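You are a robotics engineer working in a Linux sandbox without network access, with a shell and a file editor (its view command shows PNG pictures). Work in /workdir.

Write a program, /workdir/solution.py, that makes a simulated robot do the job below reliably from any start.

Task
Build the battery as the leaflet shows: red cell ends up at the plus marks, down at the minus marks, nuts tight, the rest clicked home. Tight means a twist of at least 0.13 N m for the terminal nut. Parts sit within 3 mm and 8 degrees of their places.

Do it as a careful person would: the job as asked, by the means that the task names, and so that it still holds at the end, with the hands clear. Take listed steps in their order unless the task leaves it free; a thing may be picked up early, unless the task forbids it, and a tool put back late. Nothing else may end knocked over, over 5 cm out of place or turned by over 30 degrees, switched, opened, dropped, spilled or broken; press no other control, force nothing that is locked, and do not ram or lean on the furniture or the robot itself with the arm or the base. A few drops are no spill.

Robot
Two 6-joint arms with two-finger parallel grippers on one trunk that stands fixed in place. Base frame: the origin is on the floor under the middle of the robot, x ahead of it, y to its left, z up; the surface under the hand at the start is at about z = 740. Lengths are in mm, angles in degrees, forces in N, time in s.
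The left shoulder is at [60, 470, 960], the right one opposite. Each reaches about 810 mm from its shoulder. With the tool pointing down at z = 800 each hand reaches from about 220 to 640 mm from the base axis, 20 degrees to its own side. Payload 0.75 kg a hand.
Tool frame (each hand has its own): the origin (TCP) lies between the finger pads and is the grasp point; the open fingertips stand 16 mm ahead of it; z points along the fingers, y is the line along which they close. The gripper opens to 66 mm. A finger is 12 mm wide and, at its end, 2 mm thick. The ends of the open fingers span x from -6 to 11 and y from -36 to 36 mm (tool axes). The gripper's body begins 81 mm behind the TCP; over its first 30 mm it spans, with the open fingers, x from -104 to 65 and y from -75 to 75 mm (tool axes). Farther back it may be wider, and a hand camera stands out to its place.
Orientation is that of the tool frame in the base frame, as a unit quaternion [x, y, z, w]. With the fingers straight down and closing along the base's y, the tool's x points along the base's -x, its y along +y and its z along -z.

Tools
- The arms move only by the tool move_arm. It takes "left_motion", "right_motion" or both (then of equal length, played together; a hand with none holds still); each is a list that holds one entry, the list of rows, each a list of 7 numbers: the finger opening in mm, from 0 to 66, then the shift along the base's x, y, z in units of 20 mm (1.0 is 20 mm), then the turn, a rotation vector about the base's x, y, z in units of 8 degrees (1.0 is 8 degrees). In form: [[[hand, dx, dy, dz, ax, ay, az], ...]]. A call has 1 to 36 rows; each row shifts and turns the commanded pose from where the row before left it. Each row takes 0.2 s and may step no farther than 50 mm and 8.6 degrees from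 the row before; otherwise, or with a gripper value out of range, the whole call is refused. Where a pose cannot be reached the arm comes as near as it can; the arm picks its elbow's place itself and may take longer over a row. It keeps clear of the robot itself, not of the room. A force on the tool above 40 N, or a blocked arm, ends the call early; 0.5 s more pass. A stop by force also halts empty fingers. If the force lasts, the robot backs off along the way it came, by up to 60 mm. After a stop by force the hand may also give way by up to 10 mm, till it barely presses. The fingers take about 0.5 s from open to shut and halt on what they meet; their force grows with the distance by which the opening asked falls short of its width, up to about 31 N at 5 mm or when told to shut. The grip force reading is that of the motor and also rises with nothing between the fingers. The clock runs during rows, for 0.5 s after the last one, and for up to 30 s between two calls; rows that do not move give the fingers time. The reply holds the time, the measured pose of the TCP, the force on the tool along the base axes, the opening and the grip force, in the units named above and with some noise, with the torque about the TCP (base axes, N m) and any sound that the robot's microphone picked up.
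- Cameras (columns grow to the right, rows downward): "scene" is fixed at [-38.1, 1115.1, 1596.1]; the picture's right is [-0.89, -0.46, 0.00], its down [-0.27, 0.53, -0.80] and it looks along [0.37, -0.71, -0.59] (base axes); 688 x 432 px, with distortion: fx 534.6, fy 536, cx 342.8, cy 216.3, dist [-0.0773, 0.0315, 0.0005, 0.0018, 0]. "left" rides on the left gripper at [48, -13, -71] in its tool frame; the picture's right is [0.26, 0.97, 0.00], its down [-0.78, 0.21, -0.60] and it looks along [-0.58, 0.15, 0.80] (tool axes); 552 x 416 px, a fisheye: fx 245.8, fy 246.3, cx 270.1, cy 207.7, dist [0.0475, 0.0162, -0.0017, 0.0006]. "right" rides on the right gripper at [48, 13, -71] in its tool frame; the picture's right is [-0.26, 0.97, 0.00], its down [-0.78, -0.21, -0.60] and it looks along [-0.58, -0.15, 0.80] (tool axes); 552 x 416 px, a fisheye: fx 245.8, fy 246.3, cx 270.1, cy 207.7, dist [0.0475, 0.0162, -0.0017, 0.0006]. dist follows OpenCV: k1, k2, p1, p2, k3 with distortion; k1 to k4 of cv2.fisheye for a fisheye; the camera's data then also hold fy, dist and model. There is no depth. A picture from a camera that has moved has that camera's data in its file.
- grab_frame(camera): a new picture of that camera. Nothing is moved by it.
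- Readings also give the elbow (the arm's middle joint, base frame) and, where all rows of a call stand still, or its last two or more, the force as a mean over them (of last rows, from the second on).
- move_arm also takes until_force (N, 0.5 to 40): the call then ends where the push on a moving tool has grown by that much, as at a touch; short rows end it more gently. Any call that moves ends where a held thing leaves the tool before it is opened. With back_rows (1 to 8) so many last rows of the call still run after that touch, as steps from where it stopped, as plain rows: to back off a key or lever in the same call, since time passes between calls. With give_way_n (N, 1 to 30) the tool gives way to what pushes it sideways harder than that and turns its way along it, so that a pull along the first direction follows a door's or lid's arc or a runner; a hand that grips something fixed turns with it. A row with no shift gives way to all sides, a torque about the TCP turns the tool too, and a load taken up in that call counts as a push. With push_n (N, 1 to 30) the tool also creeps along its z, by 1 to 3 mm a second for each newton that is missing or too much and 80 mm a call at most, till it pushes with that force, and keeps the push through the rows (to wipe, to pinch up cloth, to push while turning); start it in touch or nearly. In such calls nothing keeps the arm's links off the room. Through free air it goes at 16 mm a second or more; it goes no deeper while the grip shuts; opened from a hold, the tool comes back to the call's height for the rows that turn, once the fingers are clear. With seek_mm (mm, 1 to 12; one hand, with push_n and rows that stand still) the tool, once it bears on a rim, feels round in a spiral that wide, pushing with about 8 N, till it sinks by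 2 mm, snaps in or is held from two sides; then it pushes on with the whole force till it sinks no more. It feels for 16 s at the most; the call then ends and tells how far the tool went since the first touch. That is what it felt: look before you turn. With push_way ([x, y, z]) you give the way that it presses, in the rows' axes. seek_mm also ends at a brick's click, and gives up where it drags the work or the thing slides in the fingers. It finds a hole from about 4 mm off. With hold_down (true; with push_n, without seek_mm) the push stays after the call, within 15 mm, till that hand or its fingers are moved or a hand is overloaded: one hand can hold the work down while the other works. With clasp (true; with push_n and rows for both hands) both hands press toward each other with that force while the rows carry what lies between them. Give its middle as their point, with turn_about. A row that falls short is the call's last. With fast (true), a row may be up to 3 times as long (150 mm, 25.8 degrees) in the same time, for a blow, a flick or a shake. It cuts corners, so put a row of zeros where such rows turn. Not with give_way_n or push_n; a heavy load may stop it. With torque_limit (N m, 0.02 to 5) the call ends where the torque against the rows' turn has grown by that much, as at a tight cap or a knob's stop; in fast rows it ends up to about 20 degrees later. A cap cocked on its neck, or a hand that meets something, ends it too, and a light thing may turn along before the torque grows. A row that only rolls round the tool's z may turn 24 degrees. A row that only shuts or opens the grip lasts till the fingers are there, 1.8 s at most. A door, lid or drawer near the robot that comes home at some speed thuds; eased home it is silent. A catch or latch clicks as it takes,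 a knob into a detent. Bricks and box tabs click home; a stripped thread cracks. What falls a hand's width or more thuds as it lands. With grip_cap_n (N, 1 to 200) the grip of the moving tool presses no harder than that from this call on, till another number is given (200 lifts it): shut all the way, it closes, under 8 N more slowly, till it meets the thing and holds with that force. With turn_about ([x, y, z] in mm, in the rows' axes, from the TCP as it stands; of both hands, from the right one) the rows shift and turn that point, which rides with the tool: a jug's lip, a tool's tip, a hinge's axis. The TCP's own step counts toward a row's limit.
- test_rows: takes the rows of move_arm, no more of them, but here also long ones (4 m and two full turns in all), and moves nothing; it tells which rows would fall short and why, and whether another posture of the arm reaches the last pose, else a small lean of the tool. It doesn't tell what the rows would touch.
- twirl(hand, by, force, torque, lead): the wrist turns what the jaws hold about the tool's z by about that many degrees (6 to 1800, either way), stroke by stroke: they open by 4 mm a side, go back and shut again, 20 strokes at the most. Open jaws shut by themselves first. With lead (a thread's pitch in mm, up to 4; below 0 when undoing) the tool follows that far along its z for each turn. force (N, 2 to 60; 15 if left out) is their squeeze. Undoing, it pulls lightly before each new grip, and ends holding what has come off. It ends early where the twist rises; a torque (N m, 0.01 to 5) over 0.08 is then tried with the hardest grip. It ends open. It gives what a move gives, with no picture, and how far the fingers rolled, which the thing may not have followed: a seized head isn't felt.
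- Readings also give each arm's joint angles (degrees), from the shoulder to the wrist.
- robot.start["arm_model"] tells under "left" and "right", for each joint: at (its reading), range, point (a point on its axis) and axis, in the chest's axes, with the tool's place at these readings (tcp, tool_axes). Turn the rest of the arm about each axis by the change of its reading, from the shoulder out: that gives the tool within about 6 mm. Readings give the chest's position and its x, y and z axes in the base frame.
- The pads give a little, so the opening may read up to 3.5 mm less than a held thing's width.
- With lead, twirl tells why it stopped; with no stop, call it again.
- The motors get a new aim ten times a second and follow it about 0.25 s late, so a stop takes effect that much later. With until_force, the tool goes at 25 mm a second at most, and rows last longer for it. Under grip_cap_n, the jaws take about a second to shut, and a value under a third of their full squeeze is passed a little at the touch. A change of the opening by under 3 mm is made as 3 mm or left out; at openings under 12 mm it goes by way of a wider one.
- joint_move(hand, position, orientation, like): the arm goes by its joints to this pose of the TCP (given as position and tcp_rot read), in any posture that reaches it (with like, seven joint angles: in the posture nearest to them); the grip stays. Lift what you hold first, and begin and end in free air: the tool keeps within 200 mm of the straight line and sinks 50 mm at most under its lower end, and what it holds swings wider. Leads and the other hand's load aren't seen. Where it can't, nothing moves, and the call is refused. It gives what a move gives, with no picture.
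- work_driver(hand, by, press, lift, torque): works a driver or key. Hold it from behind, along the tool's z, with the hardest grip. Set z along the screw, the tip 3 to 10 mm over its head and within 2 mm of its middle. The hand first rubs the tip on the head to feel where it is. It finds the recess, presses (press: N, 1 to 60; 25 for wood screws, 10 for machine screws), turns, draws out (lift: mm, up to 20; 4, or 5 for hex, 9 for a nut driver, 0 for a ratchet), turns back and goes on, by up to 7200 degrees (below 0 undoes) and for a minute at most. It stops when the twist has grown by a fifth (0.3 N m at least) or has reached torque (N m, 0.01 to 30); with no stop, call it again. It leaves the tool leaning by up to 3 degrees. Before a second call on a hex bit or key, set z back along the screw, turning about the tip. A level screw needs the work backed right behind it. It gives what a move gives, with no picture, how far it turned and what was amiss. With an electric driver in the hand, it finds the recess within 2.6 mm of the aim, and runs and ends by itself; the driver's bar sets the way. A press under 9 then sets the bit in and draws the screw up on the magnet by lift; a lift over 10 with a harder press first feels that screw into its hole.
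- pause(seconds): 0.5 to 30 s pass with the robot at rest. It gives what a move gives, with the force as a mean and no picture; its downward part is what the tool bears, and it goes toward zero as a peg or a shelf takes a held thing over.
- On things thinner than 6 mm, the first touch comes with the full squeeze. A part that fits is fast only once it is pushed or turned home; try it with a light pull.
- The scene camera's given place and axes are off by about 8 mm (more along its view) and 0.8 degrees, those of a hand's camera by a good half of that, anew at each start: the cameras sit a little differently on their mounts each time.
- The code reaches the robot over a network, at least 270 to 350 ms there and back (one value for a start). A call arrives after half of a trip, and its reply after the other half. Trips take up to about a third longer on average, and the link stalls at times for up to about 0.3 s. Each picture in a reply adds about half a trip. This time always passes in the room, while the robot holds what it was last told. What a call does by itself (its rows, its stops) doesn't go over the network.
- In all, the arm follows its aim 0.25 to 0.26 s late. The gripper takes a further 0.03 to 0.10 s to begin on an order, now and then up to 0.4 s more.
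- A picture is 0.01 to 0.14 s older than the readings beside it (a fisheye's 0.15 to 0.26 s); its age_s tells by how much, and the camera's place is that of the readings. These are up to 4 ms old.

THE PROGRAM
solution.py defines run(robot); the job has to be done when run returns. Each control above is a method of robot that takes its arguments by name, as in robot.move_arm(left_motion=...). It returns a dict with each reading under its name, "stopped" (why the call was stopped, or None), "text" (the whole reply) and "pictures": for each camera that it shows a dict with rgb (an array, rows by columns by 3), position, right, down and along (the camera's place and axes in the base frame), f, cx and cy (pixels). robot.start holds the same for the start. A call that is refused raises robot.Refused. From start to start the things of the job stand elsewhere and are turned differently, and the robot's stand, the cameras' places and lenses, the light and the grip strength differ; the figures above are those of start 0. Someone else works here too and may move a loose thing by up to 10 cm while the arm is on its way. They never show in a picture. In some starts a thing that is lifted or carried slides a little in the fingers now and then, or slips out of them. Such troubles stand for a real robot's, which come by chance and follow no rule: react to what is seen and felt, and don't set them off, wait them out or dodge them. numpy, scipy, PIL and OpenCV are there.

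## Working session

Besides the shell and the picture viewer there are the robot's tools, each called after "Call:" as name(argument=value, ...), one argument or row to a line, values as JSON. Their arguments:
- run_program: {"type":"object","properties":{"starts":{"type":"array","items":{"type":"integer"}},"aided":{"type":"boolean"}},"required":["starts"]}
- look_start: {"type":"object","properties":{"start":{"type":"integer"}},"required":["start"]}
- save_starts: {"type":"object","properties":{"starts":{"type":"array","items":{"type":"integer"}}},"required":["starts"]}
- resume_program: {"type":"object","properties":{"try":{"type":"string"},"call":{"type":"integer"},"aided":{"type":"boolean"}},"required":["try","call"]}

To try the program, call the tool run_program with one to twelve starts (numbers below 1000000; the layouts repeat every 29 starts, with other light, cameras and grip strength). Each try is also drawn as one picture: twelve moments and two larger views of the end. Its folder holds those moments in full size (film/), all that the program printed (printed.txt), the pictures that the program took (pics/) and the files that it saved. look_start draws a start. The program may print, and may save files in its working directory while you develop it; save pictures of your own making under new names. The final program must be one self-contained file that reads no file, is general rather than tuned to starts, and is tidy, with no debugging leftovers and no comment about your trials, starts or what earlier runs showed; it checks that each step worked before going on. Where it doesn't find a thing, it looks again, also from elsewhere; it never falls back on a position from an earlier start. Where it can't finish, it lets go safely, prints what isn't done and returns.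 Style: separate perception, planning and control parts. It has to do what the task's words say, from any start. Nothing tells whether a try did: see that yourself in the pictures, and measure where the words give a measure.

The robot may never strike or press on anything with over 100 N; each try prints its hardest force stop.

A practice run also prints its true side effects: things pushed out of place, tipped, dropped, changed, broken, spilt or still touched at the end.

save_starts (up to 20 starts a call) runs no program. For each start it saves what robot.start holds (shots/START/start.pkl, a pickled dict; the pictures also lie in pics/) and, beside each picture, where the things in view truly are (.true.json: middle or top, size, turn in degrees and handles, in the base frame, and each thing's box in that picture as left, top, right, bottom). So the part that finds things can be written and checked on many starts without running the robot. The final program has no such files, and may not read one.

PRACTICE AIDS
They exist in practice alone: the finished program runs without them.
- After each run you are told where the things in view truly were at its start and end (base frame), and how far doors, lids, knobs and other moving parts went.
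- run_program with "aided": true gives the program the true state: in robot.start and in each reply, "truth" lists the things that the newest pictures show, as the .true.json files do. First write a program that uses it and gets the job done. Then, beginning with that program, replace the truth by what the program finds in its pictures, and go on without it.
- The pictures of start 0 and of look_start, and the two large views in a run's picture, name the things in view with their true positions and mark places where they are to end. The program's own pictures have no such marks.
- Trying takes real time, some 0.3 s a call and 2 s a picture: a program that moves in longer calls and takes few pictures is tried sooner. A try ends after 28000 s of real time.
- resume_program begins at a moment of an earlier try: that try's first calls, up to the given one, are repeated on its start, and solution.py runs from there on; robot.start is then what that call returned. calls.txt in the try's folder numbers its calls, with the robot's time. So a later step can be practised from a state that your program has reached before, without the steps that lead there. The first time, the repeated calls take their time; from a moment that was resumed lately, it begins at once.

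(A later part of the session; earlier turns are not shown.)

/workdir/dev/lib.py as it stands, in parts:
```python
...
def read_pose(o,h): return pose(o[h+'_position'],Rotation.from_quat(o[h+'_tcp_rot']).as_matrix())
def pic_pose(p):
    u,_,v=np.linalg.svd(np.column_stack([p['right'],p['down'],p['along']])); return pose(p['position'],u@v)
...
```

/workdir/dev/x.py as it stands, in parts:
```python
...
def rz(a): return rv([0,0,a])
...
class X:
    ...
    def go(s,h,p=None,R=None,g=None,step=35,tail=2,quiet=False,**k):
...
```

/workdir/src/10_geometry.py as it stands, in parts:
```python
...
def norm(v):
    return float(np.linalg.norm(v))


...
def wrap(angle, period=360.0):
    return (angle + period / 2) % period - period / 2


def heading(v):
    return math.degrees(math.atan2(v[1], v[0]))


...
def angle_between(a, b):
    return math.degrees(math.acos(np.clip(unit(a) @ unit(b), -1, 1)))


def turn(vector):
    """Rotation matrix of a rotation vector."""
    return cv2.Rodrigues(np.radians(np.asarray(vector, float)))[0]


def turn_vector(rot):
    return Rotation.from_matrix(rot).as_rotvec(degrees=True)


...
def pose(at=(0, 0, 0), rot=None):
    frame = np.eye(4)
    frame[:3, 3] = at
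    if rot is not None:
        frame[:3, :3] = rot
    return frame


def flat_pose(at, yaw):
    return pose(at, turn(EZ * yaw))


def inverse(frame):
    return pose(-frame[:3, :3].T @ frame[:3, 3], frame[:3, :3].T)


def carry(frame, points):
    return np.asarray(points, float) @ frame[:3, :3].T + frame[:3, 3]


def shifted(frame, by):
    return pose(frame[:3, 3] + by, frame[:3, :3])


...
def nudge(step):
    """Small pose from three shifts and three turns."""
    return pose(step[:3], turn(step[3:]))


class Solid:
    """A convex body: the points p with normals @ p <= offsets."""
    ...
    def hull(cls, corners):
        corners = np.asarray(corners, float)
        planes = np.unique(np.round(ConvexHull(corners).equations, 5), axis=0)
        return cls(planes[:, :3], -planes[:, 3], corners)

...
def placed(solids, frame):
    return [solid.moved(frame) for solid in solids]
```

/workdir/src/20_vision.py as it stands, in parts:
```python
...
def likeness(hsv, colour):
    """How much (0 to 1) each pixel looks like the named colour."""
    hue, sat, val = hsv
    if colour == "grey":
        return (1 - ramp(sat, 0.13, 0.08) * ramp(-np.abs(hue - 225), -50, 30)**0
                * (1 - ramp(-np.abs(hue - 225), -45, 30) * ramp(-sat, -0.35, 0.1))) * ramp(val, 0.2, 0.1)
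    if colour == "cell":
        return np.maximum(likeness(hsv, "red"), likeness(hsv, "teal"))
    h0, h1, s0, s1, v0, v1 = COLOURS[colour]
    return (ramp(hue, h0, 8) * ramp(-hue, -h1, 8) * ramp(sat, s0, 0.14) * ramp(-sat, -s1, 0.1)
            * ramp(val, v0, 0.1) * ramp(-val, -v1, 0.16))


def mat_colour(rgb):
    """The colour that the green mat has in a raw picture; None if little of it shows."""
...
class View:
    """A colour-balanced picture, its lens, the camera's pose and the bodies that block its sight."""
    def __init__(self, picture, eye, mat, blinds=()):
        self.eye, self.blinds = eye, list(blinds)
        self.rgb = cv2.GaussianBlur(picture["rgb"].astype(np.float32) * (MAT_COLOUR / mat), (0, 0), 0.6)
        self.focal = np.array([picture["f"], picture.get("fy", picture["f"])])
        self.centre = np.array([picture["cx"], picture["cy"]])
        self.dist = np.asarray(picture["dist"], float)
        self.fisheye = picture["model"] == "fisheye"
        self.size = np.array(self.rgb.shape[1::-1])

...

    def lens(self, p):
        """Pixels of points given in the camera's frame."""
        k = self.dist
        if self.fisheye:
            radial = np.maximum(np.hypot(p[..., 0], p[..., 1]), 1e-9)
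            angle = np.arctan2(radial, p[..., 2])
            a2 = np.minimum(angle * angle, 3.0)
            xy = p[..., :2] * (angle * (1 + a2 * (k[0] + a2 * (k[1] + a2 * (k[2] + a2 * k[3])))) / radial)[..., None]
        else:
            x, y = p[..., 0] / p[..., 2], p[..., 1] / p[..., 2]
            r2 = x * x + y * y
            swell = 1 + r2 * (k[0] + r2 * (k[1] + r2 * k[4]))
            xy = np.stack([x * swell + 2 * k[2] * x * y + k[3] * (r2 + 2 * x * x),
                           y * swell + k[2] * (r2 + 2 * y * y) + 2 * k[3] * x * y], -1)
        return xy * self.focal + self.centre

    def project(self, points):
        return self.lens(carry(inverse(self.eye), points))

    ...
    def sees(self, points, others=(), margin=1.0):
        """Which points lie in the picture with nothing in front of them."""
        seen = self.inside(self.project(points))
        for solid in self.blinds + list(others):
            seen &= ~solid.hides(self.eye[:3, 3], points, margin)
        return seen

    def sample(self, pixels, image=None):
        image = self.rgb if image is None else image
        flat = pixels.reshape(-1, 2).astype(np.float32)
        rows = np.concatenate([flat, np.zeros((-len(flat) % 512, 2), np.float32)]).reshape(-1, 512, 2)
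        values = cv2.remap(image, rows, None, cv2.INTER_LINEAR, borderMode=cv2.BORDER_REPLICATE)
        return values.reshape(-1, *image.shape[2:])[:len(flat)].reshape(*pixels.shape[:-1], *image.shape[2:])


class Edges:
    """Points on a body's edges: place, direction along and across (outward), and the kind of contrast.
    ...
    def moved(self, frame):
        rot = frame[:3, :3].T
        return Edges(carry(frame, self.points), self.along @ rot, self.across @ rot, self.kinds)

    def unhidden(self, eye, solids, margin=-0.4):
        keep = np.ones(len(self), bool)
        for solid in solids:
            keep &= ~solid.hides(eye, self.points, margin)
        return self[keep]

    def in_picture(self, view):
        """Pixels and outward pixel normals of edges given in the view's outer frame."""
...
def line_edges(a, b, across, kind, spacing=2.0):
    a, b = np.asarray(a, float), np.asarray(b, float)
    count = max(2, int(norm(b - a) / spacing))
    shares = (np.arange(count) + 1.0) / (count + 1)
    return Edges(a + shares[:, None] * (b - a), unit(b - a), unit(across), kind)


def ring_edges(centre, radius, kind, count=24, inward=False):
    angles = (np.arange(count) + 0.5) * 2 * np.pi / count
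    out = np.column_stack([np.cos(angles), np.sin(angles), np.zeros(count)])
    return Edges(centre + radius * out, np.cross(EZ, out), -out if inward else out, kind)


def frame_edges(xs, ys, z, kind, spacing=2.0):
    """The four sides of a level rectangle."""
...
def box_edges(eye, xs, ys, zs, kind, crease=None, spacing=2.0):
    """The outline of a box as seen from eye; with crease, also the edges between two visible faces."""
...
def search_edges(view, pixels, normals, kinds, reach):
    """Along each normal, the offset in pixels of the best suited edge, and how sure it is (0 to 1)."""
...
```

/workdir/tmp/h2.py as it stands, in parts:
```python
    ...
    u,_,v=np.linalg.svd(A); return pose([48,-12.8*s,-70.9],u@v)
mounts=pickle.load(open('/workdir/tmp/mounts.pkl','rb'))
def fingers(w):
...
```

View /workdir/tmp/a.png

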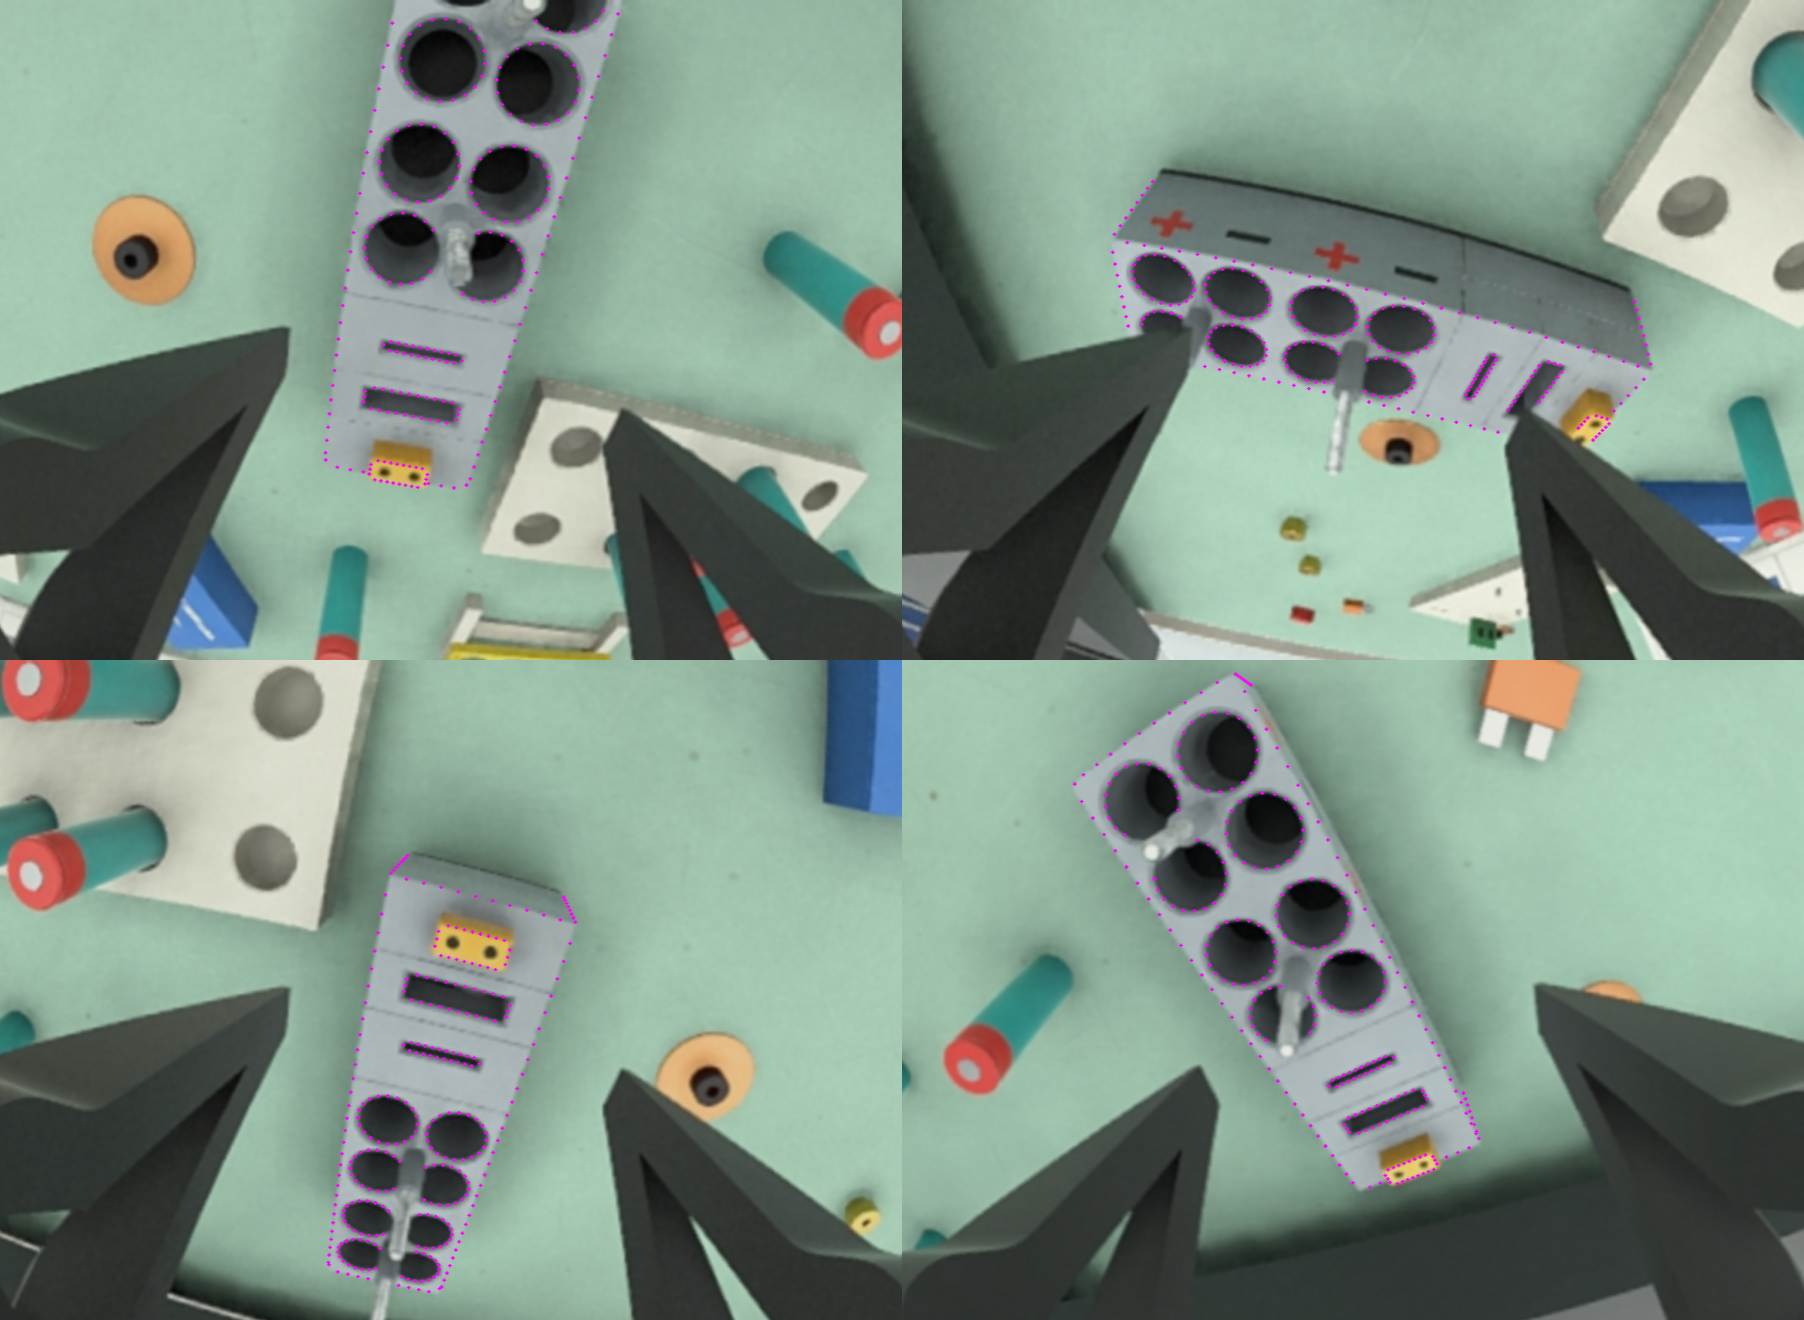

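```bash
cd /workdir; cat > tmp/e1.py <<'E'
import sys; sys.path.insert(0,'/workdir/dev')
from lib import *
P=pickle.load(open('/workdir/tmp/hposes.pkl','rb'))
for d in P:
    if d['run'] in ('006_start0','007_start19'):
        s,w=gap(d['tool'],d['true']); R=d['tool'][:3,:3]
        print(d['run'][-3:],d['h'][0],np.round(d['tool'][:3,3]),'yaw %4d'%heading(-R[:,0]),'lean %3d'%angle_between(R[:,2],-EZ),'| d',np.round(s,1),'w',np.round(w,1))
E
python3 tmp/e1.py
```

```text
rt0 l [338. 224. 905.] yaw    0 lean   0 | d [ 3.8  4.6 -3.2] w [-0.  -1.6 -0.7]
rt0 l [373. 226. 866.] yaw    0 lean   0 | d [ 2.9  3.  -4.1] w [ 0.3 -1.5 -0.9]
rt0 l [414. 226. 865.] yaw    0 lean   0 | d [ 4.2  3.8 -4.9] w [-0.2 -0.6 -0.7]
rt0 l [415. 225. 864.] yaw  -44 lean   0 | d [ 2.3  2.4 -5.2] w [ 0.5 -1.6 -0.9]
rt0 l [415. 225. 864.] yaw  -89 lean   1 | d [ 2.1  1.5 -5.9] w [ 0.9 -1.1 -1.1]
rt0 l [358. 228. 861.] yaw  -89 lean   1 | d [ 2.5  1.6 -4.7] w [ 1.1 -1.1 -1.3]
rt0 l [309. 227. 863.] yaw  -89 lean   1 | d [ 2.5  1.6 -3.8] w [ 1.2 -1.2 -1.4]
rt0 l [354. 271. 865.] yaw  -89 lean   1 | d [ 0.9  2.1 -6.2] w [ 0.8 -1.9 -1. ]
rt0 l [357. 279. 864.] yaw  -89 lean  25 | d [-2.6  2.9 -7.9] w [ 2.1  0.  -1.9]
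rt0 l [357. 195. 875.] yaw  -90 lean  19 | d [ 5.3  0.5 -3.1] w [ 0.7 -1.8 -0.9]
rt0 l [397. 223. 859.] yaw -149 lean   2 | d [ 1.6  2.3 -6.3] w [ 0.7 -1.1 -1.1]
rt0 l [435. 223. 864.] yaw -179 lean   2 | d [ 0.8  1.3 -6.1] w [ 2.1 -1.4 -0.6]
rt0 l [339. 226. 863.] yaw  179 lean   2 | d [ 2.3  2.8 -5. ] w [ 0.6 -1.1 -1.1]
rt0 l [394. 225. 866.] yaw  -90 lean   1 | d [ 2.4  2.  -5.6] w [ 0.8 -1.1 -1.2]
rt0 l [400. 227. 864.] yaw    0 lean   0 | d [ 3.6  3.1 -4.7] w [ 0.2 -0.9 -0.8]
rt0 l [398. 205. 864.] yaw   60 lean   1 | d [ 2.6  2.3 -4.4] w [ 1.3 -1.8 -0.6]
rt0 l [359. 183. 859.] yaw   89 lean   2 | d [ 3.5  1.  -4.4] w [ 1.5 -1.7 -0.6]
rt0 l [397. 184. 864.] yaw   89 lean  21 | d [ 4.7  0.3 -3.3] w [ 2.  -2.5 -0.6]
rt0 l [377. 225. 861.] yaw    0 lean   0 | d [ 2.6  2.7 -4.3] w [ 0.4 -1.5 -0.9]
rt0 l [375. 225. 901.] yaw    0 lean  24 | d [ 3.   8.1 -7.6] w [ 0.1 -1.4 -0.4]
t19 l [316.  35. 872.] yaw    0 lean   0 | d [-5.6 -9.7 -1.6] w [-1.4  0.8  4.8]
t19 l [337.  20. 869.] yaw    0 lean   0 | d [-5.1 -9.8 -1.9] w [-1.   0.9  4.6]
t19 l [308.  22. 863.] yaw    0 lean  19 | d [-7.9 -5.6 -7.2] w [-2.   0.8  3.8]
t19 l [320.  33. 871.] yaw    0 lean  20 | d [ -3.5 -10.5   0. ] w [-1.   0.8  4.9]
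t19 l [310.  35. 861.] yaw  -44 lean   1 | d [-5.5 -8.6 -1.6] w [-2.2  1.1  5. ]
t19 l [315.  17. 869.] yaw  -89 lean   1 | d [-5.8 -8.5 -1.6] w [-2.4  1.4  4.7]
t19 l [304.  19. 866.] yaw  -89 lean   2 | d [-5.9 -9.  -1.7] w [-2.2  1.4  4.8]
t19 l [303.  56. 872.] yaw  -89 lean  24 | d [ 1.5 -3.8  3.5] w [-2.8  1.   6.5]
t19 l [306.  17. 877.] yaw -134 lean   2 | d [ -5.7 -10.6  -1.3] w [-1.3  1.7  4.6]
t19 l [314.  14. 872.] yaw -179 lean   2 | d [-6.7 -9.9 -1.4] w [-1.3  1.2  4.5]
t19 l [332.  28. 867.] yaw -179 lean   3 | d [ -5.3 -10.8  -0.8] w [-0.4  1.4  4.6]
t19 l [295.  27. 862.] yaw  -89 lean   2 | d [-6.  -8.8 -1.8] w [-2.3  1.1  5.1]
t19 l [296.  30. 868.] yaw    0 lean   0 | d [-6.  -8.8 -2.8] w [-1.9  0.7  4.7]
t19 l [318.  19. 875.] yaw   44 lean   1 | d [-5.6 -8.4 -2.9] w [-1.9  1.3  4.4]
t19 l [317.  24. 870.] yaw   89 lean   2 | d [-6.3 -8.7 -1.9] w [-1.6  1.1  4.4]
t19 l [301.  36. 866.] yaw   89 lean   2 | d [-6.4 -9.3 -1.8] w [-1.2  1.2  4.6]
t19 l [328.  17. 873.] yaw    0 lean   0 | d [ -5.4 -11.   -2.6] w [-0.5  0.8  4.6]
t19 r [305.   3. 866.] yaw    0 lean   1 | d [-1.  -3.5 -3. ] w [ 0.3  0.9 -2.1]
t19 r [334.  28. 870.] yaw    0 lean   0 | d [-1.8 -2.6 -2.2] w [-0.2  0.8 -1.8]
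t19 r [282.   2. 865.] yaw    0 lean  19 | d [ 0.1 -5.2 -6.5] w [ 0.4  0.2 -2.4]
t19 r [302.  21. 874.] yaw   44 lean   1 | d [-1.5 -2.5 -3.1] w [-0.   0.9 -2.1]
t19 r [340.   6. 871.] yaw   89 lean   2 | d [-2.5 -2.8 -1.7] w [ 0.4  0.9 -2.3]
t19 r [341.  12. 872.] yaw   89 lean   2 | d [-2.2 -2.4 -1.8] w [-0.   1.1 -2.2]
t19 r [294. -11. 870.] yaw   89 lean  23 | d [-0.7 -2.3 -3.1] w [ 1.   1.8 -2.5]
t19 r [308.  23. 868.] yaw  134 lean   2 | d [-2.1 -3.6 -2. ] w [ 0.3  1.3 -2.1]
t19 r [334.   6. 868.] yaw  179 lean   3 | d [-2.1 -3.4 -1.1] w [-0.2  1.1 -2.1]
t19 r [304.  14. 859.] yaw -179 lean   3 | d [-2.1 -3.5 -1.7] w [-0.1  1.2 -2.2]
t19 r [325.   6. 860.] yaw   90 lean   2 | d [-2.1 -3.2 -2.4] w [ 0.6  1.1 -2.3]
t19 r [296.   9. 861.] yaw    0 lean   0 | d [-0.9 -2.8 -3.2] w [-0.1  0.9 -2.1]
t19 r [300.  18. 869.] yaw  -45 lean   1 | d [-1.4 -2.9 -2.9] w [-0.6  0.8 -2. ]
t19 r [328.  22. 870.] yaw  -89 lean   2 | d [-1.5 -3.5 -1.8] w [-0.1  1.1 -1.8]
t19 r [335.  21. 874.] yaw  -90 lean   2 | d [-1.8 -2.6 -1.9] w [-0.5  1.  -1.8]
t19 r [312.  17. 856.] yaw   -1 lean   0 | d [-1.  -2.7 -2.8] w [-0.3  0.9 -2.1]
```

```bash
cd /workdir; cat > src/15_arm.py <<'E'
# ======================================================================================
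# GEOMETRY: the arm. Joints: waist, shoulder, elbow, forearm roll, wrist pitch, wrist roll
# ======================================================================================

SIGN = {"left": 1, "right": -1}
SHOULDER = {side: np.array([60.0, 470.0 * SIGN[side], 960.0]) for side in SIDES}
UPPER_ARM, FOREARM, HAND_LENGTH, ELBOW_OFFSET = 305.9, 300.0, 199.7, 11.24
JOINT_LOW = np.array([-175.0, -104.0, 2.0, -175.0, -105.0, -175.0])
JOINT_HIGH = np.array([175.0, 70.0, 178.0, 175.0, 126.0, 175.0])


def arm_frames(side, q):
    """Pose of the tool, and a point on and the direction of each joint's axis."""
    rot = turn(EZ * q[0])
    elbow = SHOULDER[side] + rot @ turn(EY * (q[1] + ELBOW_OFFSET)) @ EZ * UPPER_ARM
    hinge = rot @ EY
    rot = rot @ turn(EY * (q[1] + q[2]))
    wrist, forearm = elbow + rot @ EZ * FOREARM, rot @ EZ
    rot = rot @ turn(EZ * q[3])
    pitch = rot @ EY
    rot = rot @ turn(EY * q[4]) @ turn(EZ * q[5])
    points = np.array([SHOULDER[side], SHOULDER[side], elbow, wrist, wrist, wrist])
    return pose(wrist + rot @ EZ * HAND_LENGTH, rot), points, np.array([EZ, hinge, hinge, forearm, pitch, rot @ EZ])


def forward(side, q):
    return arm_frames(side, q)[0]


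def jacobian(side, q):
    """Shift of the TCP and turn of the tool for one degree of each joint."""
    tool, points, axes = arm_frames(side, q)
    return np.vstack([np.radians(np.cross(axes, tool[:3, 3] - points)).T, axes.T])


def joints_for(side, tool, near=None):
    """Joint angles for a tool pose, with the elbow up; None beyond the arm's length."""
    wrist = tool[:3, 3] - tool[:3, 2] * HAND_LENGTH - SHOULDER[side]
    span = norm(wrist)
    if not 120 < span < UPPER_ARM + FOREARM:
        return None
    upper = math.degrees(math.atan2(math.hypot(wrist[0], wrist[1]), wrist[2])
                         - math.acos((UPPER_ARM**2 + span**2 - FOREARM**2) / (2 * UPPER_ARM * span)))
    bend = math.degrees(math.acos((span**2 - UPPER_ARM**2 - FOREARM**2) / (2 * UPPER_ARM * FOREARM)))
    rest = (turn(EZ * heading(wrist)) @ turn(EY * (upper + bend))).T @ tool[:3, :3]
    q = np.array([heading(wrist), upper - ELBOW_OFFSET, bend + ELBOW_OFFSET, heading(rest[:2, 2]),
                  math.degrees(math.acos(np.clip(rest[2, 2], -1, 1))), heading([-rest[2, 0], rest[2, 1]])])
    if near is not None:
        flipped = q * [1, 1, 1, 1, -1, 1] + [0, 0, 0, 180, 0, 180]
        q = min((near + wrap(option - near) for option in (q, flipped)), key=lambda option: norm(option - near))
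    return q


E
cat > tmp/e2.py <<'E'
import sys; sys.path.insert(0,'/workdir/dev')
from lib import *
d=pickle.load(open('/workdir/shots/0/start.pkl','rb'))
for h in SIDES: print(joints_for(h,read_pose(d,h)),d[h+'_joint angles'],gap(forward(h,joints_for(h,read_pose(d,h))),read_pose(d,h)))
P=pickle.load(open('/workdir/tmp/hposes.pkl','rb'))
for run in sorted(set(d['run'] for d in P)):
  for h in SIDES:
    S=[d for d in P if d['run']==run and d['h']==h]
    if not S: continue
    Q=[];
    for d in S: Q.append(joints_for(h,d['tool'],Q[-1] if Q else None))
    Q=np.array(Q); QT=np.array([joints_for(h,d['true'],q) for d,q in zip(S,Q)])
    W=np.array([1,1,1,3,3,3.])
    sg=np.sign(np.diff(Q,axis=0,prepend=Q[:1]))
    if S[0]['cmd']: QC=np.array([joints_for(h,pose(d['cmd'][0],d['cmd'][1]),q) for d,q in zip(S,Q)])
    for mode in (0,1):
        A=[];b=[]
        for d,q,s in list(zip(S,Q,sg))[1:]:
            J=jacobian(h,q); A.append(W[:,None]*np.hstack([J,J*s*mode,np.eye(6)])); b.append(W*np.r_[gap(d['tool'],d['true'])])
        A=np.vstack(A);b=np.concatenate(b); reg=np.diag([.1]*6+[.2]*6+[.3,.3,.3,3,3,1])
        x=np.linalg.lstsq(np.vstack([A,reg]),np.r_[b,np.zeros(18)],rcond=None)[0]
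        r=(A@x-b).reshape(-1,6)/W
        print(run[4:],h[0],x[:6],x[6:12] if mode else '',x[12:] if mode else '','rms',r.std(0))
    if run=='007_start19':
        for q,qt,qc,s in zip(Q,QT,QC,sg): print(np.round(q).astype(int),np.round(qt-q,1),np.round(qc-q,2),s.astype(int))
E
python3 tmp/e2.py
```

```text
[-25.42   0.37  86.28   0.17  94.32 -25.52] [25.4, 0.4, 0.0, 86.2, -0.1, 94.4, 25.5] (array([0., 0., 0.]), array([-0., -0., -0.]))
[56.36 36.65 53.99 -0.04 90.85 55.91] [56.4, 36.6, 0.0, 54.1, 0.0, 90.7, 55.9] (array([0., 0., 0.]), array([ 0., -0.,  0.]))
start0 l [-0.36  0.37 -0.1   2.65 -0.38 -0.46]   rms [0.81 1.17 0.63 0.7  0.36 0.24]
start0 l [-0.51  0.38 -0.03  2.73 -0.47 -0.32] [ 0.05 -0.04 -0.05  0.12 -0.09  0.12] [-1.11 -0.55 -2.44 -0.8   0.16  0.62] rms [0.84 1.19 0.64 0.66 0.34 0.28]
start15 l [ 0.67 -0.4   0.59 -0.75  1.13  2.55]   rms [0.37 0.64 0.52 0.32 0.25 0.11]
start15 l [ 0.7  -0.22  0.43 -0.76  1.07  2.56] [-0.03 -0.05 -0.03  0.04 -0.01 -0.08] [ 2.31  0.62 -3.46 -0.13 -0.34 -1.58] rms [0.32 0.62 0.45 0.32 0.25 0.08]
start15 r [ 0.82  1.04 -0.86 -2.54 -1.17 -0.28]   rms [0.61 0.52 0.88 0.42 0.5  0.14]
start15 r [ 0.83  1.37 -1.45 -2.55 -0.94 -0.24] [-0.03  0.06  0.12 -0.06 -0.08 -0.02] [-3.88 -2.79  0.65 -0.01  0.23 -1.07] rms [0.64 0.62 0.88 0.39 0.46 0.12]
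start19 l [ 0.03 -0.    1.21 -2.97 -2.41 -2.13]   rms [0.5  0.91 0.98 0.75 0.34 0.16]
start19 l [ 0.   -0.12  1.34 -2.97 -2.36 -2.09] [ 0.01  0.04  0.07  0.01  0.15 -0.07] [ 2.1  -2.83  3.8   0.64 -0.71  1.67] rms [0.47 0.92 1.01 0.72 0.33 0.14]
[-59  35  75   0  70 -60] [-0.6  0.6 -0.7 -1.4 -0.7 -4.9] [ 0.34  1.28 -1.42  0.15  0.69  0.43] [0 0 0 0 0 0]
[-58  41  65   0  75 -58] [-0.5  1.  -1.5 -1.4 -0.  -4.7] [ 0.18  1.23 -2.59  0.17  1.06  0.26] [ 1  1 -1 -1  1  1]
[-68  33  82  22  60 -78] [-0.7  0.8 -0.  -0.9 -0.9 -4.7] [-0.03 -0.53 -0.91 -0.14  0.45 -0.36] [-1 -1  1  1 -1 -1]
[-53  45  58 -16  89 -52] [-0.2  0.1 -0.  -2.2 -1.8 -4.4] [ 0.02  1.26 -2.61 -0.04  1.16  0.22] [ 1  1 -1 -1  1  1]
[-60  36  75  -1  71 -15] [-0.2  0.   0.3 -2.2 -1.8 -4.3] [-0.46 -0.33 -1.11  0.82  0.17 -0.02] [-1 -1  1  1 -1  1]
[-60  40  66  -1  76  29] [-0.1 -0.1  0.6 -2.6 -2.  -4. ] [-0.52  0.14 -0.59  1.03 -1.22 -0.06] [-1  1 -1 -1  1  1]
[-61  39  69  -1  75  29] [-0.1  0.1  0.2 -2.5 -1.8 -4.1] [-0.58 -1.23  0.31  1.13 -1.24 -0.8 ] [-1 -1  1 -1 -1 -1]
[-53  21 102 -25  41  54] [-0.1 -1.1  1.9 -2.4 -4.  -4.2] [-0.02 -0.82  0.23  1.07 -1.83 -0.68] [ 1 -1  1 -1 -1  1]
[-61  39  67  -1  77  74] [-0.2  1.1 -1.8 -2.4  0.1 -4.2] [-0.46 -0.25  0.3   1.13 -2.45 -0.15] [-1  1 -1  1  1  1]
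[-61  41  63   0  78 119] [-0.4  0.8 -1.2 -1.9 -0.2 -4.5] [ 0.27 -0.83  1.21  0.29 -3.27  0.37] [ 1  1 -1  1  1  1]
[-58  41  65   0  78 121] [-0.5  1.8 -3.2 -1.8  1.7 -4.6] [ 0.   -2.42  2.29 -0.1  -3.41  0.24] [ 1 -1  1  1 -1  1]
[-62  36  74  -1  71  29] [-0.2 -0.1  0.5 -2.4 -2.2 -4.4] [-0.57 -0.83 -0.4   1.26 -0.5  -0.82] [-1 -1  1 -1 -1 -1]
[-62  35  76   0  70 -62] [-0.5  0.2  0.2 -1.7 -1.8 -4.6] [-0.   -0.06 -1.65 -0.25  0.97 -0.01] [-1 -1  1  1 -1 -1]
[ -61   38   68    1   74 -105] [-0.2  0.4 -0.1 -2.1 -1.3 -4. ] [ 0.72  1.29 -2.5  -0.95  0.66  0.4 ] [ 1  1 -1  1  1 -1]
[ -61   38   69    1   75 -150] [-0.4  0.5 -0.5 -1.9 -0.8 -4.2] [ 0.71 -0.62  0.17 -1.42 -1.15  0.57] [ 1  1  1  1  1 -1]
[ -61   36   75    1   72 -152] [-0.4  0.9 -1.2 -1.9 -0.1 -4.4] [ 0.34 -1.18  0.38 -1.46 -1.56  0.61] [-1 -1  1  1 -1 -1]
[-59  40  65   0  75 -59] [-0.7  1.6 -2.5 -1.   0.8 -5.1] [ 0.29  1.31 -2.89  0.07  1.27  0.38] [ 1  1 -1 -1  1  1]
start19 r [-0.43 -0.38  0.35  1.36  0.89  1.51]   rms [0.45 0.39 0.78 0.38 0.21 0.19]
start19 r [-0.41 -0.3   0.43  1.34  0.74  1.51] [-0.01 -0.03  0.04  0.07  0.13 -0.03] [ 0.81  0.23 -3.37  0.17 -0.52  0.07] rms [0.42 0.49 0.7  0.35 0.21 0.16]
[63 42 63  0 76 63] [-0.5 -0.5  1.5  1.  -0.9  1.4] [ 0.35 -0.31 -1.55  0.03  0.84  0.22] [0 0 0 0 0 0]
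[61 51 45  0 84 62] [-0.2 -0.3  1.1  0.6 -0.2  1.5] [-0.14  1.38 -3.03  0.05  1.25 -0.55] [-1  1 -1 -1  1 -1]
[ 72  35  78 -21  63  81] [-0.2 -0.1  1.5 -0.  -0.9  2.6] [ 0.25 -0.4  -1.04  0.11  0.73  0.24] [ 1 -1  1 -1 -1  1]
[63 45 56  1 80 18] [-0.3 -0.2  1.1  0.9 -0.4  1.7] [ 0.22  0.97 -2.11 -0.93  0.68  0.3 ] [-1  1 -1  1  1 -1]
[ 59  48  51   1  83 -31] [-0.3 -0.9  2.   1.1 -1.   1.7] [ 0.4  -0.19  0.19 -1.3  -1.7   0.14] [-1  1 -1  1  1 -1]
[ 59  49  48   1  84 -30] [-0.3 -0.3  1.   1.  -0.2  1.8] [ 0.97 -0.21  0.21 -1.29 -1.67  0.69] [ 1  1 -1 -1  1  1]
[ 58  27  93  21  43 -46] [-0.6 -0.2  1.4  2.6 -1.2  0.3] [ 0.45 -1.05  0.63 -1.2  -2.12  0.75] [-1 -1  1  1 -1 -1]
[ 63  48  51   1  83 -72] [-0.5 -0.8  2.   1.4 -0.9  1.4] [ 0.7  -0.96  1.65 -1.11 -3.07  0.25] [ 1  1 -1 -1  1 -1]
[  60   48   51    0   84 -120] [-0.3 -0.4  1.   1.   0.   1.6] [-0.12 -2.66  3.42 -0.11 -4.01 -0.21] [-1  1 -1 -1  1 -1]
[  63   47   55    0   81 -117] [-0.4 -0.4  1.2  1.1 -0.2  1.5] [ 0.28 -3.03  3.4  -0.21 -3.91  0.52] [ 1 -1  1  1 -1  1]
[ 60  47  55   1  81 -30] [-0.5 -0.8  2.1  1.4 -1.2  1.5] [ 0.29 -1.08 -0.11 -1.22 -1.37  0.74] [-1 -1 -1  1 -1  1]
[64 43 62  0 76 64] [-0.3 -0.1  0.8  0.8 -0.2  1.5] [ 0.22 -0.45 -1.12  0.23  0.65  0.18] [ 1 -1  1 -1 -1  1]
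[ 64  45  57  -1  79 110] [-0.2  0.2  0.3  0.5  0.5  1.7] [-0.13  0.87 -1.94  1.18  0.4  -0.62] [ 1  1 -1 -1  1  1]
[ 62  50  47  -1  85 152] [-0.4 -0.4  1.2  0.9 -0.1  1.3] [-0.68 -0.58  0.78  1.47 -1.97 -0.66] [-1  1 -1 -1  1  1]
[ 61  51  45  -1  86 152] [-0.2  0.1  0.1  0.7  0.7  1.5] [-0.59 -0.32  0.24  1.43 -1.66 -0.97] [-1  1 -1  1  1 -1]
[63 47 56  0 78 64] [-0.3  0.   0.5  0.7  0.2  1.6] [ 0.19 -0.26 -1.85  0.17  1.3  -0.9 ] [ 1 -1  1  1 -1 -1]
start48 l [ 0.08  0.05  0.97 -2.97 -2.31 -2.07]   rms [0.48 0.83 0.76 0.63 0.3  0.16]
start48 l [ 0.08  0.16  0.58 -2.97 -1.92 -1.95] [ 0.02  0.2   0.34 -0.03  0.34 -0.06] [ 0.51 -1.74  2.84  0.6  -0.67  1.71] rms [0.46 0.78 0.75 0.6  0.31 0.16]
start48 r [-0.52  0.03 -0.62  1.49  1.28  1.39]   rms [1.64 1.65 0.44 0.29 0.15 0.16]
start48 r [-0.5  -0.06 -0.27  1.49  0.96  1.39] [-0.01 -0.15 -0.25  0.06 -0.17 -0.02] [ 0.44 -1.13 -2.32  0.13 -0.5   0.04] rms [1.68 1.61 0.41 0.26 0.16 0.14]
start77 l [-0.24 -0.07  1.36 -2.88 -2.51 -2.23]   rms [0.54 1.03 0.78 0.93 0.23 0.15]
start77 l [-0.17  0.33  0.41 -2.89 -1.88 -1.98] [-0.02  0.42  0.74  0.06  0.71 -0.05] [ 0.57 -0.11  2.9   0.63 -0.59  1.92] rms [0.63 0.94 0.76 0.8  0.34 0.13]
start77 r [-0.46 -0.34  0.29  1.27  0.76  1.59]   rms [0.49 0.27 0.6  0.27 0.15 0.18]
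start77 r [-0.47 -0.36  0.38  1.26  0.67  1.58] [-0.   -0.02 -0.    0.05  0.04 -0.01] [ 0.57 -0.77 -3.5   0.13 -0.35  0.11] rms [0.46 0.27 0.61 0.26 0.16 0.17]
```

```bash
cd /workdir
cat > solution.py <<'E'
import sys; sys.path.insert(0,'/workdir/dev')
from x import *
import lib
def run(robot):
    sys.stdout=open('log.txt','w')
    x=X(robot); h='left'
    x.go('right',[300,-330,950],D)
    x.go(h,[310,20,872],rz(-90)@D); x.go(h)
    q0=lib.joints_for(h,lib.pose(x.P[h],x.R[h])); out=[]
    for j in range(6):
        a=[1.5,1.5,2,2.5,2.5,2.5][j]
        seq=np.r_[np.linspace(0,1,4)[1:],np.linspace(1,-1,9)[1:],np.linspace(-1,1,9)[1:],.5,0]*a
        for k,d in enumerate(seq):
            q=q0.copy(); q[j]+=d; T=lib.forward(h,q)
            o=x.go(h,T[:3,3],T[:3,:3],tail=1,quiet=True)
            p=x.r.grab_frame(camera=h)['pictures'][h] if k in (2,4,6,8,10,12,14,16,18) else None
            out.append((j,q,{a:b for a,b in o.items() if a not in('truth','text')},p))
    pickle.dump(out,open('hyst.pkl','wb'))
    sys.stdout.flush()
E
```

```text
(no output)
```

Call:
run_program(
  starts=[19],
)

```text
start 19: the program ran to its end; ended at 190 s after 183 calls; force stops 0; side effects: none; picture: runs/008_start19/film.png
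truly, at the start (base frame, mm): battery housing middle [320.0, 21.0, 786.0], turned -171.0 degrees; battery cell middle [230.0, 344.0, 775.0], turned -54.0 degrees; battery cell middle [344.0, 250.0, 775.0], turned -168.0 degrees; battery cell middle [348.0, 130.0, 775.0], turned -74.0 degrees; battery cell middle [506.0, -17.0, 775.0], turned -142.0 degrees; battery cell middle [504.0, 346.0, 779.0], turned -90.0 degrees; battery cell middle [504.0, 296.0, 779.0], turned -90.0 degrees; battery cell middle [504.0, 246.0, 779.0], turned -90.0 degrees; battery cell middle [504.0, 196.0, 779.0], turned -90.0 degrees; cell spacer middle [603.0, 34.0, 746.0], turned 66.0 degrees; copper contact disc middle [566.0, -464.0, 746.0], turned -6.0 degrees; copper contact disc middle [244.0, -89.0, 746.0], turned -132.0 degrees; terminal nut middle [441.0, -138.0, 761.0], turned -29.0 degrees; terminal nut middle [397.0, -251.0, 747.0], turned 151.0 degrees; battery cover middle [598.0, -118.0, 755.0], turned -59.0 degrees; balance board middle [494.0, -292.0, 762.0], turned -86.0 degrees
truly, at the end (base frame, mm): battery housing middle [320.0, 21.0, 786.0], turned -171.0 degrees; battery cell middle [230.0, 344.0, 775.0], turned -54.0 degrees; battery cell middle [344.0, 250.0, 775.0], turned -168.0 degrees; battery cell middle [348.0, 130.0, 775.0], turned -74.0 degrees; battery cell middle [506.0, -17.0, 775.0], turned -142.0 degrees; battery cell middle [504.0, 196.0, 779.0], turned -90.0 degrees; cell spacer middle [603.0, 34.0, 746.0], turned 66.0 degrees; copper contact disc middle [566.0, -464.0, 746.0], turned -6.0 degrees; copper contact disc middle [244.0, -89.0, 746.0], turned -132.0 degrees; terminal nut middle [441.0, -138.0, 761.0], turned -29.0 degrees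; terminal nut middle [397.0, -251.0, 747.0], turned 151.0 degrees; battery cover middle [598.0, -118.0, 755.0], turned -59.0 degrees; balance board middle [494.0, -292.0, 762.0], turned -86.0 degrees; blade fuse middle [383.0, -75.0, 744.0], turned 151.0 degrees; socket cap middle [620.0, -297.0, 748.0], turned 41.0 degrees; fittings holder middle [462.0, -227.0, 750.0], turned -86.0 degrees
```

```bash
cd /workdir; python3 - <<'E'
s=open('/workdir/src/20_vision.py').read()
a=s.index('    if colour == "grey":'); b=s.index('    if colour == "cell":')
s=s[:a]+s[b:]
s=s.replace('''    def lens(self, p):''','''    def layer(self, kind):
        """A blurred map that is high on the inner side of edges of this kind."""
        if kind not in self.layers:
            if kind in ("hole", "bright"):
                raw = np.log(self.rgb.sum(-1) + 30) * (-1.2 if kind == "hole" else 2.0)
            else:
                raw = likeness(self.hsv, kind)
            self.layers[kind] = cv2.GaussianBlur(raw.astype(np.float32), (0, 0), 1.2)
        return self.layers[kind]

    def lens(self, p):''').replace("self.eye, self.blinds = eye, list(blinds)","self.eye, self.blinds, self.layers = eye, list(blinds), {}")
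s+='''class Fit:
    """A fitted pose, its covariance in its own frame, and how many of the expected edges were there."""

    def __init__(self, frame, covariance, found, expected, kinds=None):
        self.pose, self.covariance, self.found = frame, covariance, found
        self.support = found / max(expected, 1)
        self.by_kind = kinds or {}

    def good(self, support=0.55, found=12):
        return self.support >= support and self.found >= found


def visible_edges(view, shape, frame, others=()):
    """The edges of a shape at this pose that the view should show, in the shape's own frame."""
    edges = shape(carry(inverse(frame), view.eye[:3, 3]))
    return edges[view.sees(carry(frame, edges.points), others)] if len(edges) else edges


def scan(view, shape, frames, shifts, others=()):
    """Tries each pose at each shift; returns the best score and pose."""
    best = (-1.0, frames[0])
    for frame in frames:
        edges = visible_edges(view, shape, frame, others)
        edges = edges[edges.kinds != "any"]
        if len(edges) < 6:
            continue
        edges = edges[np.linspace(0, len(edges) - 1, min(len(edges), 90)).astype(int)].moved(frame)
        normals = edges.in_picture(view)[1]
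        pixels = view.project(edges.points[None] + shifts[:, None])
        score = np.zeros(len(shifts))
        for kind in np.unique(edges.kinds):
            rows, layer = edges.kinds == kind, view.layer(kind)
            step = (view.sample(pixels[:, rows] - 2.2 * normals[rows], layer)
                    - view.sample(pixels[:, rows] + 2.2 * normals[rows], layer))
            score += np.clip(step, -0.4, 0.8).sum(1) / (len(edges) + 5)
        if score.max() > best[0]:
            best = (float(score.max()), shifted(frame, shifts[score.argmax()]))
    return best


def grid(step, *reaches):
    """Shifts on a regular grid; each reach is a vector out to the grid's border."""
    spans = [np.linspace(-1, 1, 2 * int(math.ceil(norm(reach) / step)) + 1) for reach in reaches]
    return np.array(list(itertools.product(*spans))) @ np.array(reaches, float)


def fit_pose(sights, start, spread, expect=None, reaches=(5, 3, 2), others=()):
    """Moves a body from start until its edges lie on those of the pictures.

    sights lists (view, shape) pairs. spread holds the six deviations, or the covariance, of the
    pose that is expected (start, unless given), in the body's own frame.
    """
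    expect = start if expect is None else expect
    spread = np.asarray(spread, float)
    prior = np.linalg.inv(spread if spread.ndim == 2 else np.diag(spread**2))
    frame, normal = start, prior
    for reach in reaches:
        marks = []
        for view, shape in sights:
            edges = visible_edges(view, shape, frame, others)
            if len(edges):
                pixels, normals = edges.moved(frame).in_picture(view)
                offset, sure = search_edges(view, pixels, normals, edges.kinds, reach)
                marks.append((view, edges, pixels + offset[:, None] * normals, normals, sure * (sure > 0.2)))
        if not marks:
            return Fit(frame, np.linalg.inv(prior), 0, 1)

        def misses(trial):
            return np.concatenate([((view.project(carry(trial, edges.points)) - at) * normals).sum(1)
                                   for view, edges, at, normals, _ in marks])

        sure = np.concatenate([mark[4] for mark in marks])
        miss = misses(frame)
        slopes = np.column_stack([(misses(frame @ nudge(0.05 * axis)) - miss) / 0.05 for axis in np.eye(6)])
        for scale in (0.6, 0.4, 0.3, 0.25):
            weights = sure / (1 + (miss / (scale * reach))**2)**2 / 0.7**2
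            offset = inverse(expect) @ frame
            offset = np.r_[offset[:3, 3], turn_vector(offset[:3, :3])]
            normal = slopes.T @ (weights[:, None] * slopes) + prior
            frame = frame @ nudge(-np.linalg.solve(normal, slopes.T @ (weights * miss) + prior @ offset))
            miss = misses(frame)
    there = (sure > 0) & (np.abs(miss) < 1.2)
    kinds = np.concatenate([mark[1].kinds for mark in marks])
    return Fit(frame, np.linalg.inv(normal), int(there.sum()), len(there),
               {str(kind): float(there[kinds == kind].mean()) for kind in np.unique(kinds)})


'''
open('/workdir/src/20_vision.py','w').write(s)
E
cat > src/25_hand.py <<'E'
# ======================================================================================
# PERCEPTION 2: the gripper and where its camera sits
# ======================================================================================

OPEN = 66.0
FINGER_TIP = 16.0
FINGER_MIDDLE = 3.0

# Corners of one finger in the tool frame: x, distance outward from the gripping face, z
FINGER_BLADE = [(-1.2, 0, 16), (8.6, 0, 16), (-1.2, 2.3, 16), (8.6, 2.3, 16), (17, 4, -25), (17, 20, -25),
                (-16, 20, -25), (-26, 6.5, -52), (-26, 28, -52)]
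FINGER_ROOT = [(17, 4, -25), (17, 20, -25), (27, 5, -42), (27, 27, -42), (27, 7, -55), (27, 28, -55),
               (-26, 6.5, -52), (-26, 28, -52), (-20, 8, -81), (20, 8, -81), (-20, 34, -81), (20, 34, -81)]


def nominal_mount(side):
    """The camera's pose in the tool frame, as the robot reports it."""
    s = SIGN[side]
    u, _, v = np.linalg.svd([[0.256 * s, -0.7757, -0.5769], [0.9667, 0.2055 * s, 0.1528 * s], [0, -0.5968, 0.8024]])
    return pose([48.0, -12.8 * s, -70.9], u @ v)


@functools.cache
def one_finger(sign):
    return [Solid.hull([(x, sign * out, z) for x, out, z in part]) for part in (FINGER_BLADE, FINGER_ROOT)]


def finger_solids(width):
    return [solid for sign in (-1, 1) for solid in placed(one_finger(sign), pose(sign * width / 2 * EY))]


def finger_shape(width):
    edges = Edges()
    for s in (-1, 1):
        y = s * width / 2
        edges += line_edges([-1.15, y, 16], [-23.4, y + s * 6.2, -45], [-1, -0.5 * s, 0], "dark", 3)
        edges += line_edges([0, y, 16], [7.5, y, 16], [0, -0.5 * s, 1], "dark", 1)
        edges += line_edges([8.62, y + s * 2.25, 16], [16.82, y + s * 19.96, -25], [1, 0.3 * s, 0.3], "dark", 2.3)
    return lambda eye: edges


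def find_mount(side, shots):
    """The camera's true pose in the tool frame, from (view, opening) pairs of the empty hand; None on failure."""
    sights = [(view, finger_shape(width)) for view, width in shots]
    for view, _ in sights:
        view.eye, view.blinds = nominal_mount(side), []
    shifts = grid(1.5, 12 * EX, 10 * EY, 15 * EZ)
    fits = [fit_pose(sights, scan(view, shape, [pose()], shifts)[1], [6, 6, 6, 0.4, 0.4, 0.4], pose(), (10, 6, 3, 2))
            for view, shape in sights]
    best = max(fits, key=lambda fit: fit.support)
    return inverse(best.pose) @ nominal_mount(side) if best.good(0.6) else None


E
cat > src/30_parts.py <<'E'
# ======================================================================================
# PERCEPTION 3: the parts' shapes
# ======================================================================================

DECK = 39.7
HOLES = [(x, y) for x in (-74.75, -49.0, -20.3, 5.4) for y in (-12.85, 12.85)]
STUDS = (-61.85, -7.45)
STUD_TOP = 92.0
BLOCK_MIDDLE = sum(STUDS) / 2
FUSE_SLOT, BOARD_SLOT, SOCKET, SOCKET_TOP = 37.65, 58.45, 79.55, 50.9
HOUSING = [Solid.box((-91, 91), (-27.5, 27.5), (0, DECK - 1)),
           Solid.box((SOCKET - 4.4, SOCKET + 4.4), (-10, 10), (DECK, SOCKET_TOP))]
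HOUSING += [Solid.rod(x, 0, 4.5, (DECK, STUD_TOP)) for x in STUDS]


def housing_shape(eye):
    edges = frame_edges((-91, 91), (-27.5, 27.5), DECK, "any", 5)
    for x, y in HOLES:
        edges += ring_edges(np.array([x, y, DECK - 0.8]), 10.97, "hole", 20)
    edges += frame_edges((FUSE_SLOT - 1.6, FUSE_SLOT + 1.6), (-12.95, 12.95), DECK - 0.8, "hole", 2.5)
    edges += frame_edges((BOARD_SLOT - 4.3, BOARD_SLOT + 4.3), (-16.4, 16.4), DECK - 0.8, "hole", 2.5)
    edges += box_edges(eye, (SOCKET - 4.4, SOCKET + 4.4), (-9.95, 9.95), (DECK, SOCKET_TOP), "amber", "bright")
    for x, y in itertools.product((-91, 91), (-27.5, 27.5)):
        edges += line_edges([x, y, 4], [x, y, DECK], [np.sign(x), np.sign(y), 0], "any", 5)
    return edges.unhidden(eye, HOUSING)


E
cat > tmp/e3.py <<'E'
import sys; sys.path.insert(0,'/workdir/dev')
from lib import *
import matplotlib; matplotlib.use('Agg'); import matplotlib.pyplot as plt
O=pickle.load(open('/workdir/runs/008_start19/hyst.pkl','rb')); h='left'
L=pickle.load(open('/workdir/runs/007_start19/log.pkl','rb'))
shots=[(View(p,None,mat_colour(p['rgb'])),w) for p,w in zip([o['pictures'][h] for t,c,o in L if t=='g' and c==h],(65.9,44.9,21.9))]
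t=time.time(); mt=find_mount(h,shots); print(time.time()-t,gap(mt,pickle.load(open('/workdir/tmp/mounts.pkl','rb'))[2]))
H=flat_pose([320,21,740],-171)
fig,ax=plt.subplots(2,6,figsize=(20,8)); R=[]
for j,q,o,p in O:
    qr=joints_for(h,read_pose(o,h),q); qt=q*np.nan
    if p:
        tool=pic_pose(p)@inverse(nominal_mount(h)); v=View(p,tool@mt,mat_colour(p['rgb']),placed(finger_solids(66),tool))
        t=time.time(); sc,F=scan(v,housing_shape,[H@flat_pose([0,0,0],a) for a in (-5,0,5)],grid(1.5,15*EX,15*EY)); t1=time.time()
        f=fit_pose([(v,housing_shape)],F,[20,20,20,5,5,5],reaches=(6,4,3,2)); 
        if j==0 and len(R)<6: print(t1-t,time.time()-t1,sc,f.support,f.by_kind,np.sqrt(np.diag(f.covariance)))
        qt=joints_for(h,H@inverse(f.pose)@tool,q); qr=joints_for(h,tool,q)
    R.append((j,q,qr,qt))
for j in range(6):
    S=[r for r in R if r[0]==j]; q=np.array([r[1] for r in S]); qr=np.array([r[2] for r in S]); qt=np.array([r[3] for r in S])
    q0=q[-1]
    for k in range(6): ax[0,j].plot(q[:,j]-q0[j],qr[:,k]-q0[k],'.-',lw=2.5 if k==j else .6,label=str(k))
    ok=~np.isnan(qt[:,0])
    for k in range(6): ax[1,j].plot(qr[ok,j]-q0[j],(qt-qr)[ok,k]-np.nanmean((qt-qr)[:,k]),'.-',lw=2.5 if k==j else .6)
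    ax[0,j].grid();ax[1,j].grid()
ax[0,0].legend(); plt.tight_layout(); plt.savefig('/workdir/tmp/a.png',dpi=80)
E
python3 tmp/e3.py
```

```text
Traceback (most recent call last):
  File "/workdir/tmp/e3.py", line 3, in <module>
    import matplotlib; matplotlib.use('Agg'); import matplotlib.pyplot as plt
    ^^^^^^^^^^^^^^^^^
ModuleNotFoundError: No module named 'matplotlib'
```

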